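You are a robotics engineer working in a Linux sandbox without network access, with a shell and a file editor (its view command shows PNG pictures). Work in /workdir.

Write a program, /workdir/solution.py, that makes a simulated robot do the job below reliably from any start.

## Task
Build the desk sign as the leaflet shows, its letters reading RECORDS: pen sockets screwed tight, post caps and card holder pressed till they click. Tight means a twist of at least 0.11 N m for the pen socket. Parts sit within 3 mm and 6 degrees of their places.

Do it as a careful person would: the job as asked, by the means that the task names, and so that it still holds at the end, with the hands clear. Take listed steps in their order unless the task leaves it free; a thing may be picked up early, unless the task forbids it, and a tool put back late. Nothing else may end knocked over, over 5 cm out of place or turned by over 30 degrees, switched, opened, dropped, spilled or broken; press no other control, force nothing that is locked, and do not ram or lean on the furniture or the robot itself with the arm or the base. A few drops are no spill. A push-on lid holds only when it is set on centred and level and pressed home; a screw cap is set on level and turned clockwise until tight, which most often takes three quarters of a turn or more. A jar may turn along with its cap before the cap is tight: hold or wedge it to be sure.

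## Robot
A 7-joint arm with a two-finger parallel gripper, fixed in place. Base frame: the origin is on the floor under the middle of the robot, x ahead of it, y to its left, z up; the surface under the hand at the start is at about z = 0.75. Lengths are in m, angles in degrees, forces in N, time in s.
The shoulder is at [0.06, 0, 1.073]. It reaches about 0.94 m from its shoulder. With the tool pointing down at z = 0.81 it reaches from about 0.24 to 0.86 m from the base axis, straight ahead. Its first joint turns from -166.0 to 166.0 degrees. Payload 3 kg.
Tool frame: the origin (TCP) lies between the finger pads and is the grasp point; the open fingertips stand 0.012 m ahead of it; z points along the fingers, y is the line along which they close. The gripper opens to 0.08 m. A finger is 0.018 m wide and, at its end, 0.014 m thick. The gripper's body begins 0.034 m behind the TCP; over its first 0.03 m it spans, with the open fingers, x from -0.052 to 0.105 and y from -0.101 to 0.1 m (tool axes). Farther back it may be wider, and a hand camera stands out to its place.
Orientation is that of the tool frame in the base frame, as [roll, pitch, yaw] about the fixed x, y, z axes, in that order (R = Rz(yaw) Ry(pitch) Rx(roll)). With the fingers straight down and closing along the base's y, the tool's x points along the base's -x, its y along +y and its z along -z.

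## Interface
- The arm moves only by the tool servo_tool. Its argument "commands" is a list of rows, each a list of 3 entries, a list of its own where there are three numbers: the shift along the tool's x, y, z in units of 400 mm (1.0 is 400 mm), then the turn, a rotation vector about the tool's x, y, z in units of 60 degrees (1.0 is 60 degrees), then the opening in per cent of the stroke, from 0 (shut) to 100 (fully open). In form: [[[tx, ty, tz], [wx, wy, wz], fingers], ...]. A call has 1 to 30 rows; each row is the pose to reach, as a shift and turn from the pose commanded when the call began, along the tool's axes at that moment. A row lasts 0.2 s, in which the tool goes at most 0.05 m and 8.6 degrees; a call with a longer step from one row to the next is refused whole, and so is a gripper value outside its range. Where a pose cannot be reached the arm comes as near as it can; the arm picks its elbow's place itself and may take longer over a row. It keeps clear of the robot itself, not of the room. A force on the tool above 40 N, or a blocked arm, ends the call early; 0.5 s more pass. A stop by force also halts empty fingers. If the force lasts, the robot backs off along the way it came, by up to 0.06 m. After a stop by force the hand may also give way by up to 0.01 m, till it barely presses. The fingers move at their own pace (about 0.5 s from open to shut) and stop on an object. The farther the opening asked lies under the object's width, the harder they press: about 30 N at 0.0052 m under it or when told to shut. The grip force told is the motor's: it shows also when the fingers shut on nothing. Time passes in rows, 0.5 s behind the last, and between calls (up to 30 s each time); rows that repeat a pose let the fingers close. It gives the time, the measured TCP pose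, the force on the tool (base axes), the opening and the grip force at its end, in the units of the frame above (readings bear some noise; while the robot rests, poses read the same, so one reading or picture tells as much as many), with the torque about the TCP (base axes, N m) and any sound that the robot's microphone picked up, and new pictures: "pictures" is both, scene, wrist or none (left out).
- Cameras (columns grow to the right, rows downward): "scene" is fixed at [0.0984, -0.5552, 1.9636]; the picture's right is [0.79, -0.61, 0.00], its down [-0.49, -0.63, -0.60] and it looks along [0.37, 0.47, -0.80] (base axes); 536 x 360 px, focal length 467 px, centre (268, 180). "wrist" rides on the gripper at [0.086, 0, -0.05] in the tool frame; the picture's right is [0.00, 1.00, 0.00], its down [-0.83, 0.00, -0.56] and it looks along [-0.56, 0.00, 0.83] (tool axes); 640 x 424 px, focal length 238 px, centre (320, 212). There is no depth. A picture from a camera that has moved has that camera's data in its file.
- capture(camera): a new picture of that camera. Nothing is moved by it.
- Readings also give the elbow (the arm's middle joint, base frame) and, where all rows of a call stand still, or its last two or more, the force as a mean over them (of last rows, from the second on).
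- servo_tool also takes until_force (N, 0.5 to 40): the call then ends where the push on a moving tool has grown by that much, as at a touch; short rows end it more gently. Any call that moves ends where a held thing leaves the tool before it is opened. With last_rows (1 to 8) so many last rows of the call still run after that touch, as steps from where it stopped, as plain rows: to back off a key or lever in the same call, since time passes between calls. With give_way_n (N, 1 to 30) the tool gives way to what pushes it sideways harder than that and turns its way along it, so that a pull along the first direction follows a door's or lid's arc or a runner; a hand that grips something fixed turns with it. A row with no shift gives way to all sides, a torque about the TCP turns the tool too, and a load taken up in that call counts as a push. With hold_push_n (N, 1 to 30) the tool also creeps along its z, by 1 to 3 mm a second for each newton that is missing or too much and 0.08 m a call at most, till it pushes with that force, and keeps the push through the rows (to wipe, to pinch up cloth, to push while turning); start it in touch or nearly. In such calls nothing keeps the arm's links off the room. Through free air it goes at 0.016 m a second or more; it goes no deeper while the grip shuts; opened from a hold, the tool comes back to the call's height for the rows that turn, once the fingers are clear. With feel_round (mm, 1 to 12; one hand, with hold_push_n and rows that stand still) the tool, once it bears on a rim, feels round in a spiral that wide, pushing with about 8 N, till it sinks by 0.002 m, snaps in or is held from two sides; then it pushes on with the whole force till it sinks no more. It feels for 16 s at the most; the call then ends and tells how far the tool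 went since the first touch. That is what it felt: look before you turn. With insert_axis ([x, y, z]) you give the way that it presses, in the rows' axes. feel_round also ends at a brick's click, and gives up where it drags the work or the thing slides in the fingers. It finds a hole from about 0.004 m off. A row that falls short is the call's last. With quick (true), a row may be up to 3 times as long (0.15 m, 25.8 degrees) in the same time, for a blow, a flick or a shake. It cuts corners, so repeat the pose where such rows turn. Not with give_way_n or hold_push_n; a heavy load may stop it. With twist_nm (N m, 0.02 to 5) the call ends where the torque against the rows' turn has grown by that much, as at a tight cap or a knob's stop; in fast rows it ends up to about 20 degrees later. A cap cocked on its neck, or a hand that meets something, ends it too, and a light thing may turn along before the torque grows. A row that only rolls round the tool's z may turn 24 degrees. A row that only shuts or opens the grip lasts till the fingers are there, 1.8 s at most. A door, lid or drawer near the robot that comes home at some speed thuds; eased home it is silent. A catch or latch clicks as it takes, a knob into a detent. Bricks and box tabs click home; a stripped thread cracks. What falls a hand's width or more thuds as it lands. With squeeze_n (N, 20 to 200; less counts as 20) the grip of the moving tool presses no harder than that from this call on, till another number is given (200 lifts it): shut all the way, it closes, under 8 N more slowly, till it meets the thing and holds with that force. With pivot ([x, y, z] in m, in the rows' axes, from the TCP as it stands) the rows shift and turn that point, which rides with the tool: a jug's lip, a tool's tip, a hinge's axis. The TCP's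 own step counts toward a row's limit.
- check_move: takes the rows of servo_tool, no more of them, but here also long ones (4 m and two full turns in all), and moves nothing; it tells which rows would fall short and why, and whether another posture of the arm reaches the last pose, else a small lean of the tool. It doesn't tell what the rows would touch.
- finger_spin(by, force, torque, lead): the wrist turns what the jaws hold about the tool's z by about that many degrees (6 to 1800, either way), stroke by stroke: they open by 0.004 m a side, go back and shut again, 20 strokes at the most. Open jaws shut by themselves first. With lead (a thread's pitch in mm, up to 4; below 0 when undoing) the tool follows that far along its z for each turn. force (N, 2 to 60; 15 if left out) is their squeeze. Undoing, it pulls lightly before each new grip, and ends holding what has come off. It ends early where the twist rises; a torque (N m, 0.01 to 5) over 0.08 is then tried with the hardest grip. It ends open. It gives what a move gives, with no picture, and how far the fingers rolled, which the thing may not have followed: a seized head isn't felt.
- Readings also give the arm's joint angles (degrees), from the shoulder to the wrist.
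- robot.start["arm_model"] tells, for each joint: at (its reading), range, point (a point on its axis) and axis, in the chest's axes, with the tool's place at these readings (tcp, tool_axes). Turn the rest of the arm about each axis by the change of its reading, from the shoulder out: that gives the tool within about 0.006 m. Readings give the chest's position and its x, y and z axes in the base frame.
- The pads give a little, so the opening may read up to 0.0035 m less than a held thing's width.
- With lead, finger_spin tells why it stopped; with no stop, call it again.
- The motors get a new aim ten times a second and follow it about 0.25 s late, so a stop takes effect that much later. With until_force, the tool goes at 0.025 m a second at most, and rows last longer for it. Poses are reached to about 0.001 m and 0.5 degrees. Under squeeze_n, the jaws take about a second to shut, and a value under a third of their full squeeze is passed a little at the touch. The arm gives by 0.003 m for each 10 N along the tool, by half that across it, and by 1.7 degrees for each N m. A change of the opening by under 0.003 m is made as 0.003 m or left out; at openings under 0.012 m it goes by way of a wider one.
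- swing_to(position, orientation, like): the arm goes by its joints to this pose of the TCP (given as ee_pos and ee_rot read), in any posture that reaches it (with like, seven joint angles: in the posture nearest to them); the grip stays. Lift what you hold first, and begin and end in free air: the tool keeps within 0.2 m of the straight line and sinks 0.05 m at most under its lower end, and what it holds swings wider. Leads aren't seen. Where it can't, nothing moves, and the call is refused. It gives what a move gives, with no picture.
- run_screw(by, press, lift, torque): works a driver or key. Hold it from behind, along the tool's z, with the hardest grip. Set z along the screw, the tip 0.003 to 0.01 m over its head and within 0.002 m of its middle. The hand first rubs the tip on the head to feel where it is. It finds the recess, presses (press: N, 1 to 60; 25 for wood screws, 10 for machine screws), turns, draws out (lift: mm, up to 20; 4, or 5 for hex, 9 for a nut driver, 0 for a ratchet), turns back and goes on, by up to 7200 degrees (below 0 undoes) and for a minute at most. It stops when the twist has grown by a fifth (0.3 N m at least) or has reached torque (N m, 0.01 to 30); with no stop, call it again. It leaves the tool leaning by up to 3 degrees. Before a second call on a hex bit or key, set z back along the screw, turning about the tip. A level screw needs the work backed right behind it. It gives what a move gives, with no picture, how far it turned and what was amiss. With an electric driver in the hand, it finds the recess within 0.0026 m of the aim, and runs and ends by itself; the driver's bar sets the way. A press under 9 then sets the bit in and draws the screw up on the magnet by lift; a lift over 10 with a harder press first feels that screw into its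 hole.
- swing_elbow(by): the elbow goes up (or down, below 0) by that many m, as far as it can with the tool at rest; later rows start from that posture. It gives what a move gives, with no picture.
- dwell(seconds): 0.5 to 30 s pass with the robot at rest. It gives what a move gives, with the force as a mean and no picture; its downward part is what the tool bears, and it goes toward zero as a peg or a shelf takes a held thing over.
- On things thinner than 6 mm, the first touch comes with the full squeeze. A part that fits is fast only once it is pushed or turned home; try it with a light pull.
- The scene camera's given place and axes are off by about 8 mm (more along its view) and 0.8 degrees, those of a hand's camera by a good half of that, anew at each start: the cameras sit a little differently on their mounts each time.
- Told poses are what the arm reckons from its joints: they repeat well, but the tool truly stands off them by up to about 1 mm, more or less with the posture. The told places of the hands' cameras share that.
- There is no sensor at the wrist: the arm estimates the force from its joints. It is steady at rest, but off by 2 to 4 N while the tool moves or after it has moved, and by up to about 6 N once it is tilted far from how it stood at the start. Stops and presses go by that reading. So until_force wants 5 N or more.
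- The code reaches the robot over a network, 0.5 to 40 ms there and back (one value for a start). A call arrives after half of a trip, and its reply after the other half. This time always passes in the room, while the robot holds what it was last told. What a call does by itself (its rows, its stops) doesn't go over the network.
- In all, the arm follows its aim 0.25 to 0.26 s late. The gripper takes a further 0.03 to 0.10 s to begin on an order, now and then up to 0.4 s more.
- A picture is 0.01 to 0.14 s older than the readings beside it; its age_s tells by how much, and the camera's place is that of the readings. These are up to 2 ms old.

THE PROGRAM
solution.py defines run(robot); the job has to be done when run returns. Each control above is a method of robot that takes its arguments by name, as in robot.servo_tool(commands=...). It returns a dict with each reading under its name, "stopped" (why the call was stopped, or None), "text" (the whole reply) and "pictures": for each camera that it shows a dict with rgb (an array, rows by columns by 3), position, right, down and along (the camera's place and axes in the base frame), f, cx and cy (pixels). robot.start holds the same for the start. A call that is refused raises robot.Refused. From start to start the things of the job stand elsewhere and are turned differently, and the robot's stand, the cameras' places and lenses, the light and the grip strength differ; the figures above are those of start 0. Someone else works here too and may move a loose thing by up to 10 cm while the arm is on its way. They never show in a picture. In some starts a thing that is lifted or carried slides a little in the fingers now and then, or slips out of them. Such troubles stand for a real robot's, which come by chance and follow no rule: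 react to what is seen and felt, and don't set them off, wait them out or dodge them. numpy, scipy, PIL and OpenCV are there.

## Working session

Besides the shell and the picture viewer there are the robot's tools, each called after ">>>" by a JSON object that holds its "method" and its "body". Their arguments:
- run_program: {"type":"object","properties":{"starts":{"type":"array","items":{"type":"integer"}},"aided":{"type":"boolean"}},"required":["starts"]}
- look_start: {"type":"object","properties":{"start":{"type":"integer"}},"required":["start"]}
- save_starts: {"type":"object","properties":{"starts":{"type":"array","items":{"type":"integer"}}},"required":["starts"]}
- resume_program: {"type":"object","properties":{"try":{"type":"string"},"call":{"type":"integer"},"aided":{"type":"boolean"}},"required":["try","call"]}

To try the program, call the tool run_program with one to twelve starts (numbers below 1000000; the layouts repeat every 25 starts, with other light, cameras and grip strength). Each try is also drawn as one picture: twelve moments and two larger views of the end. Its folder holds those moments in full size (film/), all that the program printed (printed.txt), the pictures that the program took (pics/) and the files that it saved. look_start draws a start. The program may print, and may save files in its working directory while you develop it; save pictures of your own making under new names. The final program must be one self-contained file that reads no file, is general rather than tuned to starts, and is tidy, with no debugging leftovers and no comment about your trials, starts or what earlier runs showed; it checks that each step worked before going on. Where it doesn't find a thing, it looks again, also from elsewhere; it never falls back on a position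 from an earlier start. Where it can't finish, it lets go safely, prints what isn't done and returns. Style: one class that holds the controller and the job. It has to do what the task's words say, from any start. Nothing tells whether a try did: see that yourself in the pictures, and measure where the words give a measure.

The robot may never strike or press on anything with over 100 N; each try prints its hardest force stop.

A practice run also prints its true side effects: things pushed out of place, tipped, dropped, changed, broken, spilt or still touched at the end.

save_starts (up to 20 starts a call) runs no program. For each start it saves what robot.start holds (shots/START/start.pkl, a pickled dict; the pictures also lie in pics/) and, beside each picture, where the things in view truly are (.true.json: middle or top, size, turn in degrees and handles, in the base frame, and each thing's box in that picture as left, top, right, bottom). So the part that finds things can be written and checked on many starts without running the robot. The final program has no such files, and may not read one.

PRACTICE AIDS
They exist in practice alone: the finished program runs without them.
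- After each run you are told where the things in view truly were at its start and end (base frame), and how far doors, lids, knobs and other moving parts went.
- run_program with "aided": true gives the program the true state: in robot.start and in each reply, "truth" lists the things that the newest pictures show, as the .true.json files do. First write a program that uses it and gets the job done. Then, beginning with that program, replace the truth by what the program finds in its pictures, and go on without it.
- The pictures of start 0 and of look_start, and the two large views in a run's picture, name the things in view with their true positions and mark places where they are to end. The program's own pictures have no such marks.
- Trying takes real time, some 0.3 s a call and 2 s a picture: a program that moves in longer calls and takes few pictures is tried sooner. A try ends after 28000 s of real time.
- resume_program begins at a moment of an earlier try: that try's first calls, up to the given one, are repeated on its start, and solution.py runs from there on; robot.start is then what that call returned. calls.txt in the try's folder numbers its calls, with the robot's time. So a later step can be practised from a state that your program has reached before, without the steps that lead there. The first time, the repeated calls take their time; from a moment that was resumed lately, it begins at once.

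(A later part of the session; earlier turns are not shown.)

```bash
cd /workdir && cmp solution.py /tmp/final_050.py && cmp solution.py runs/051_start211/solution.py && cat > /tmp/e51.txt <<'E'
211: 583 7 524 127 524 88 523 48 523 7 523 -32 523 -72 523 -112 640 -83 641 96 641 6 577 -68 578 -122 577 134 577 59 577 -13
212: 682 -43 623 -83 622 37 622 -4 622 -43 621 76 623 -123 624 -164 739 48 742 -132 741 -42 677 -118 678 -172 675 84 676 9 677 -63
213: 634 -41 575 79 575 39 574 -1 575 -40 575 -80 574 -120 574 -160 692 -131 692 49 692 -42 629 -119 628 -169 629 86 629 10 628 -60
214: 634 7 575 127 574 87 574 47 574 8 573 -32 573 -73 573 -113 692 97 691 -83 692 7 629 -70 626 -122 628 134 627 59 628 -13
215: 639 -96 579 -135 580 -15 580 -55 579 -95 580 25 579 -175 579 -215 698 -6 696 -186 698 -96 633 -170 632 -225 635 31 633 -44 633 -115
216: 593 -44 530 -79 541 42 536 1 533 -39 544 81 527 -118 523 -158 643 -138 658 41 651 -48 581 -118 575 -174 598 83 592 8 586 -63
217: 633 59 574 179 574 140 573 99 574 60 573 19 573 -21 573 -60 690 -31 692 148 691 59 627 -15 627 -70 628 185 628 111 627 39
218: 632 -42 575 80 574 40 573 -1 572 -41 572 -80 572 -121 571 -161 689 -132 692 48 690 -42 627 -119 625 -171 628 84 627 11 626 -62
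219: 633 -91 573 -131 573 -11 573 -51 572 -91 574 29 573 -171 572 -211 691 -2 690 -182 691 -92 626 -167 628 -222 627 34 627 -40 626 -111
220: 585 3 526 -38 524 83 525 42 525 3 525 123 526 -77 526 -118 642 94 644 -86 644 4 581 -72 580 -125 579 129 580 55 579 -16
221: 630 58 573 179 573 140 572 99 570 60 570 20 569 -20 567 -61 686 -33 691 147 689 57 623 -17 622 -70 628 184 626 111 624 39
223: 347 -477 276 -463 362 -378 334 -406 305 -434 391 -350 249 -491 220 -519 452 -455 324 -581 388 -518 289 -525 251 -564 433 -384 379 -436 330 -487
E
python dev/ends.py /tmp/e51.txt; python dev/fin2.py 051 /tmp/e51.txt; cat runs/05[01]_*/printed.txt | sort | uniq -c; grep -l "slipped out" runs/05[01]_*/printed.txt
```

```text
211 others<=1.0 plate 1.0(1.0,-0.0) red 0.8(-0.7,0.4) blue 1.8(-0.7,1.6) pack 0.8(-0.7,-0.3)
212 others<=0.8 plate 0.6(0.0,0.6) red 0.8(-0.8,-0.3) blue 0.8(-0.8,0.0) pack 0.8(-0.8,0.2)
213 others<=0.9 plate 1.2(1.2,-0.4) red 2.6(2.4,0.9) blue 1.6(-1.6,0.1) pack 0.6(0.4,0.5)
214 others<=0.9 plate 0.3(-0.2,0.3) red 2.0(1.1,1.7) blue 1.4(-0.9,-1.1) pack 1.3(-0.9,-1.0)
215 others<=0.8 plate 0.7(-0.0,0.7) red 1.5(-1.5,0.3) blue 0.5(-0.5,-0.2) pack 0.9(-0.5,-0.7)
216 others<=1.2 plate 0.6(-0.6,0.0) red 0.9(-0.9,0.3) blue 1.7(1.4,-0.9) pack 0.6(-0.4,0.5)
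217 others<=1.0 plate 0.5(-0.4,-0.3) red 2.0(-2.0,0.2) blue 1.1(-1.0,0.6) pack 1.1(-1.0,0.4)
218 others<=1.0 plate 0.7(-0.4,-0.5) red 2.2(1.5,1.7) blue 0.7(-0.5,0.4) pack 1.5(-1.5,-0.3)
219 others<=0.8 plate 0.4(0.3,0.3) red 0.4(-0.3,-0.3) blue 2.1(0.7,2.0) pack 0.3(-0.3,-0.0)
220 others<=1.0 plate 0.9(-0.3,0.8) red 1.4(-0.8,1.2) blue 1.9(-1.9,-0.2) pack 1.5(-0.8,1.2)
221 others<=0.9 plate 0.6(-0.3,0.5) red 0.8(-0.7,0.4) blue 1.8(-1.7,0.8) pack 1.7(-1.7,0.2)
223 others<=1.0 plate 0.3(0.0,-0.3) red 1.2(-0.7,-1.0) blue 0.3(-0.3,-0.0) pack 1.0(-0.3,-1.0)
mean {'plate': [0.0, 0.1], 'red': [-0.3, 0.4], 'blue': [-0.6, 0.3], 'pot': [-0.2, 0.0], 'pack': [-0.7, -0.0], 'ink': [-0.2, 0.0]} sd {'plate': [0.5, 0.4], 'red': [1.2, 0.8], 'blue': [0.9, 0.9], 'pot': [0.5, 0.4], 'pack': [0.5, 0.6], 'ink': [0.4, 0.4]}
      2 no letter reads R
      1 the blue pen slipped out
      1 the card holder is not where it was
      1 the clip pot slipped out
      1 the fingers did not close on the red pen
      1 the letter does not go in
      4 the letter slipped out
      1 the name plate slipped out
      3 the pen socket is not where it was
      3 the pen socket slipped out
      1 the post cap is not where it was
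      2 the red pen has moved
     24 the sign is built
      1 there is no room to take the blue pen
runs/050_start199/printed.txt
runs/050_start201/printed.txt
runs/050_start206/printed.txt
runs/050_start207/printed.txt
runs/051_start211/printed.txt
runs/051_start216/printed.txt
```

View /workdir/v/a.png

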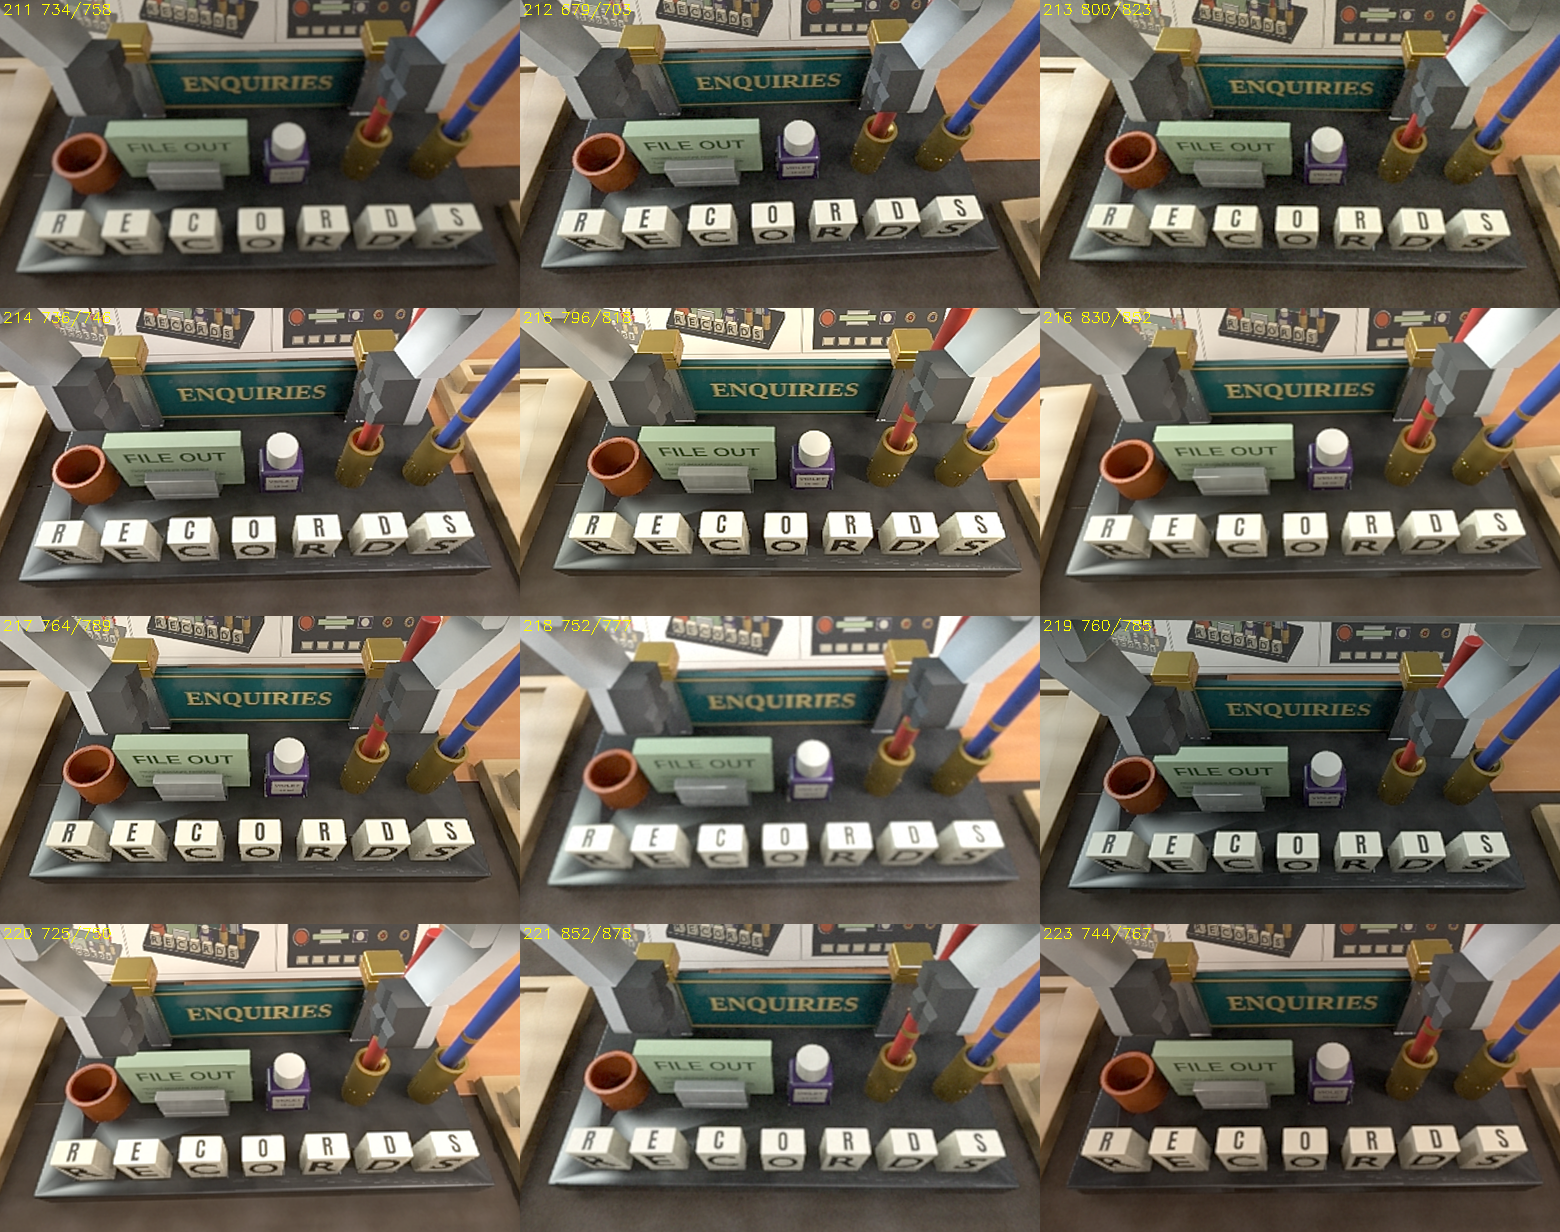

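```bash
cd /workdir && python -m py_compile solution.py && grep -nE "^(import|from|class|def run)" solution.py; echo ---; grep -nEi "\bopen\(|pickle|imread|imwrite|np\.(load|save)|truth|debug|todo|trial|start [0-9]|earlier run|sleep" solution.py; echo ---; grep -n "print(" solution.py; echo ---; grep -nE "torque|click|snap" solution.py | head -30; tail -n 45 solution.py
```

```text
7:import itertools
8:from collections import Counter
10:import cv2
11:import numpy as np
12:from scipy.optimize import linear_sum_assignment
13:from scipy.spatial.transform import Rotation
19:class Record:
1345:class Trouble(Exception):
1349:class SignBuilder:
2609:def run(robot):
---
---
2545:                print(trouble)
2555:                print(f'the letter {seat.label} does not read right')
2598:            print(trouble)
2606:        print('not done: ' + ', '.join(undone) if undone else 'the sign is built')
---
1363:        self.fastened = set()               # the seats where a part was screwed tight or clicked
1371:        self.clicked = False
1381:        self.clicked |= any(sound in str(reply.get('heard')) for sound in ('click', 'snap'))
1561:    def snap(self):
1593:        return self.snap()
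2002:        self.make_sure_of(thing, self.snap())
2014:        self.refit(thing, self.snap(), 4)
2107:        self.check_hold(self.snap())
2119:        view, along = self.snap(), np.outer(np.arange(-6, 7) * MM, self.plinth.T[:3, 1])
2188:            self.make_sure_of(thing, self.snap())
2211:            self.make_sure_of(thing, self.snap(), 20)
2248:            self.check_hold(self.snap())
2256:        self.make_sure_of(thing, self.snap())
2289:            view = self.snap()
2333:        """Sets the held thing on its seat and presses it till it clicks."""
2334:        thing, self.clicked = self.held, False
2337:        if not self.clicked:
2344:            if not self.clicked:
2347:        if not self.clicked:
2348:            raise Trouble(f'the {thing.kind.name} did not click')
2358:            self.note(self.robot.finger_spin(by=1080, force=15, torque=0.16, lead=1.25))
2386:        views = [self.snap(), self.look_near(goal, (0, 0, 80), (0, -100, 190))]
2410:        elif not (self.sits(thing, seat, self.snap())
                seat = self.open_seats(seats)[0]
                if tries[seat] == MOST_TRIES:
                    return False
                tries[seat] += 1
                self.attempt(self.work_on, seat)
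            self.attempt(self.look_over)
            if not self.open_seats(seats):
                break
        return True

    def push_back(self, tray):
        """Slides a tray back to where it stood."""
        by = self.drawn[tray] - middle(tray)
        if norm(by) > 15 * MM:
            move = self.tray_slide(tray, by * min(0.175 / norm(by), 1))
            if not np.isfinite(move.cost) or move.in_the_way:
                raise Trouble('a tray cannot be pushed back')
            self.slide(move)

    def leave(self):
        """Sets down what the hand still holds, and takes the hand clear of the desk."""
        if self.held:
            self.travel(shifted(self.tool, self.free_spots()[0] + 0.15 * UP - self.tool[:3, 3]))
            self.creep(shifted(self.tool, -0.16 * UP), stride=4 * MM)
            self.let_go()
        self.travel(self.site @ hand((0, -0.2, 0.25), 90))

    def run(self):
        try:
            self.find_plinth()
            self.survey()
        except (Trouble, self.robot.Refused) as trouble:
            print(trouble)
        else:
            if self.build(SEATS[:-2]):      # once the pens stand, the hand no longer gets at all the letters
                self.build(SEATS)
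            for tray in 2 * list(self.drawn) * (not self.held):
                self.attempt(self.push_back, tray)
            self.attempt(self.leave)
        undone = [f'{seat.kind.name} {seat.label}'.strip() for seat in self.open_seats(SEATS)]
        print('not done: ' + ', '.join(undone) if undone else 'the sign is built')


def run(robot):
    SignBuilder(robot).run()
```

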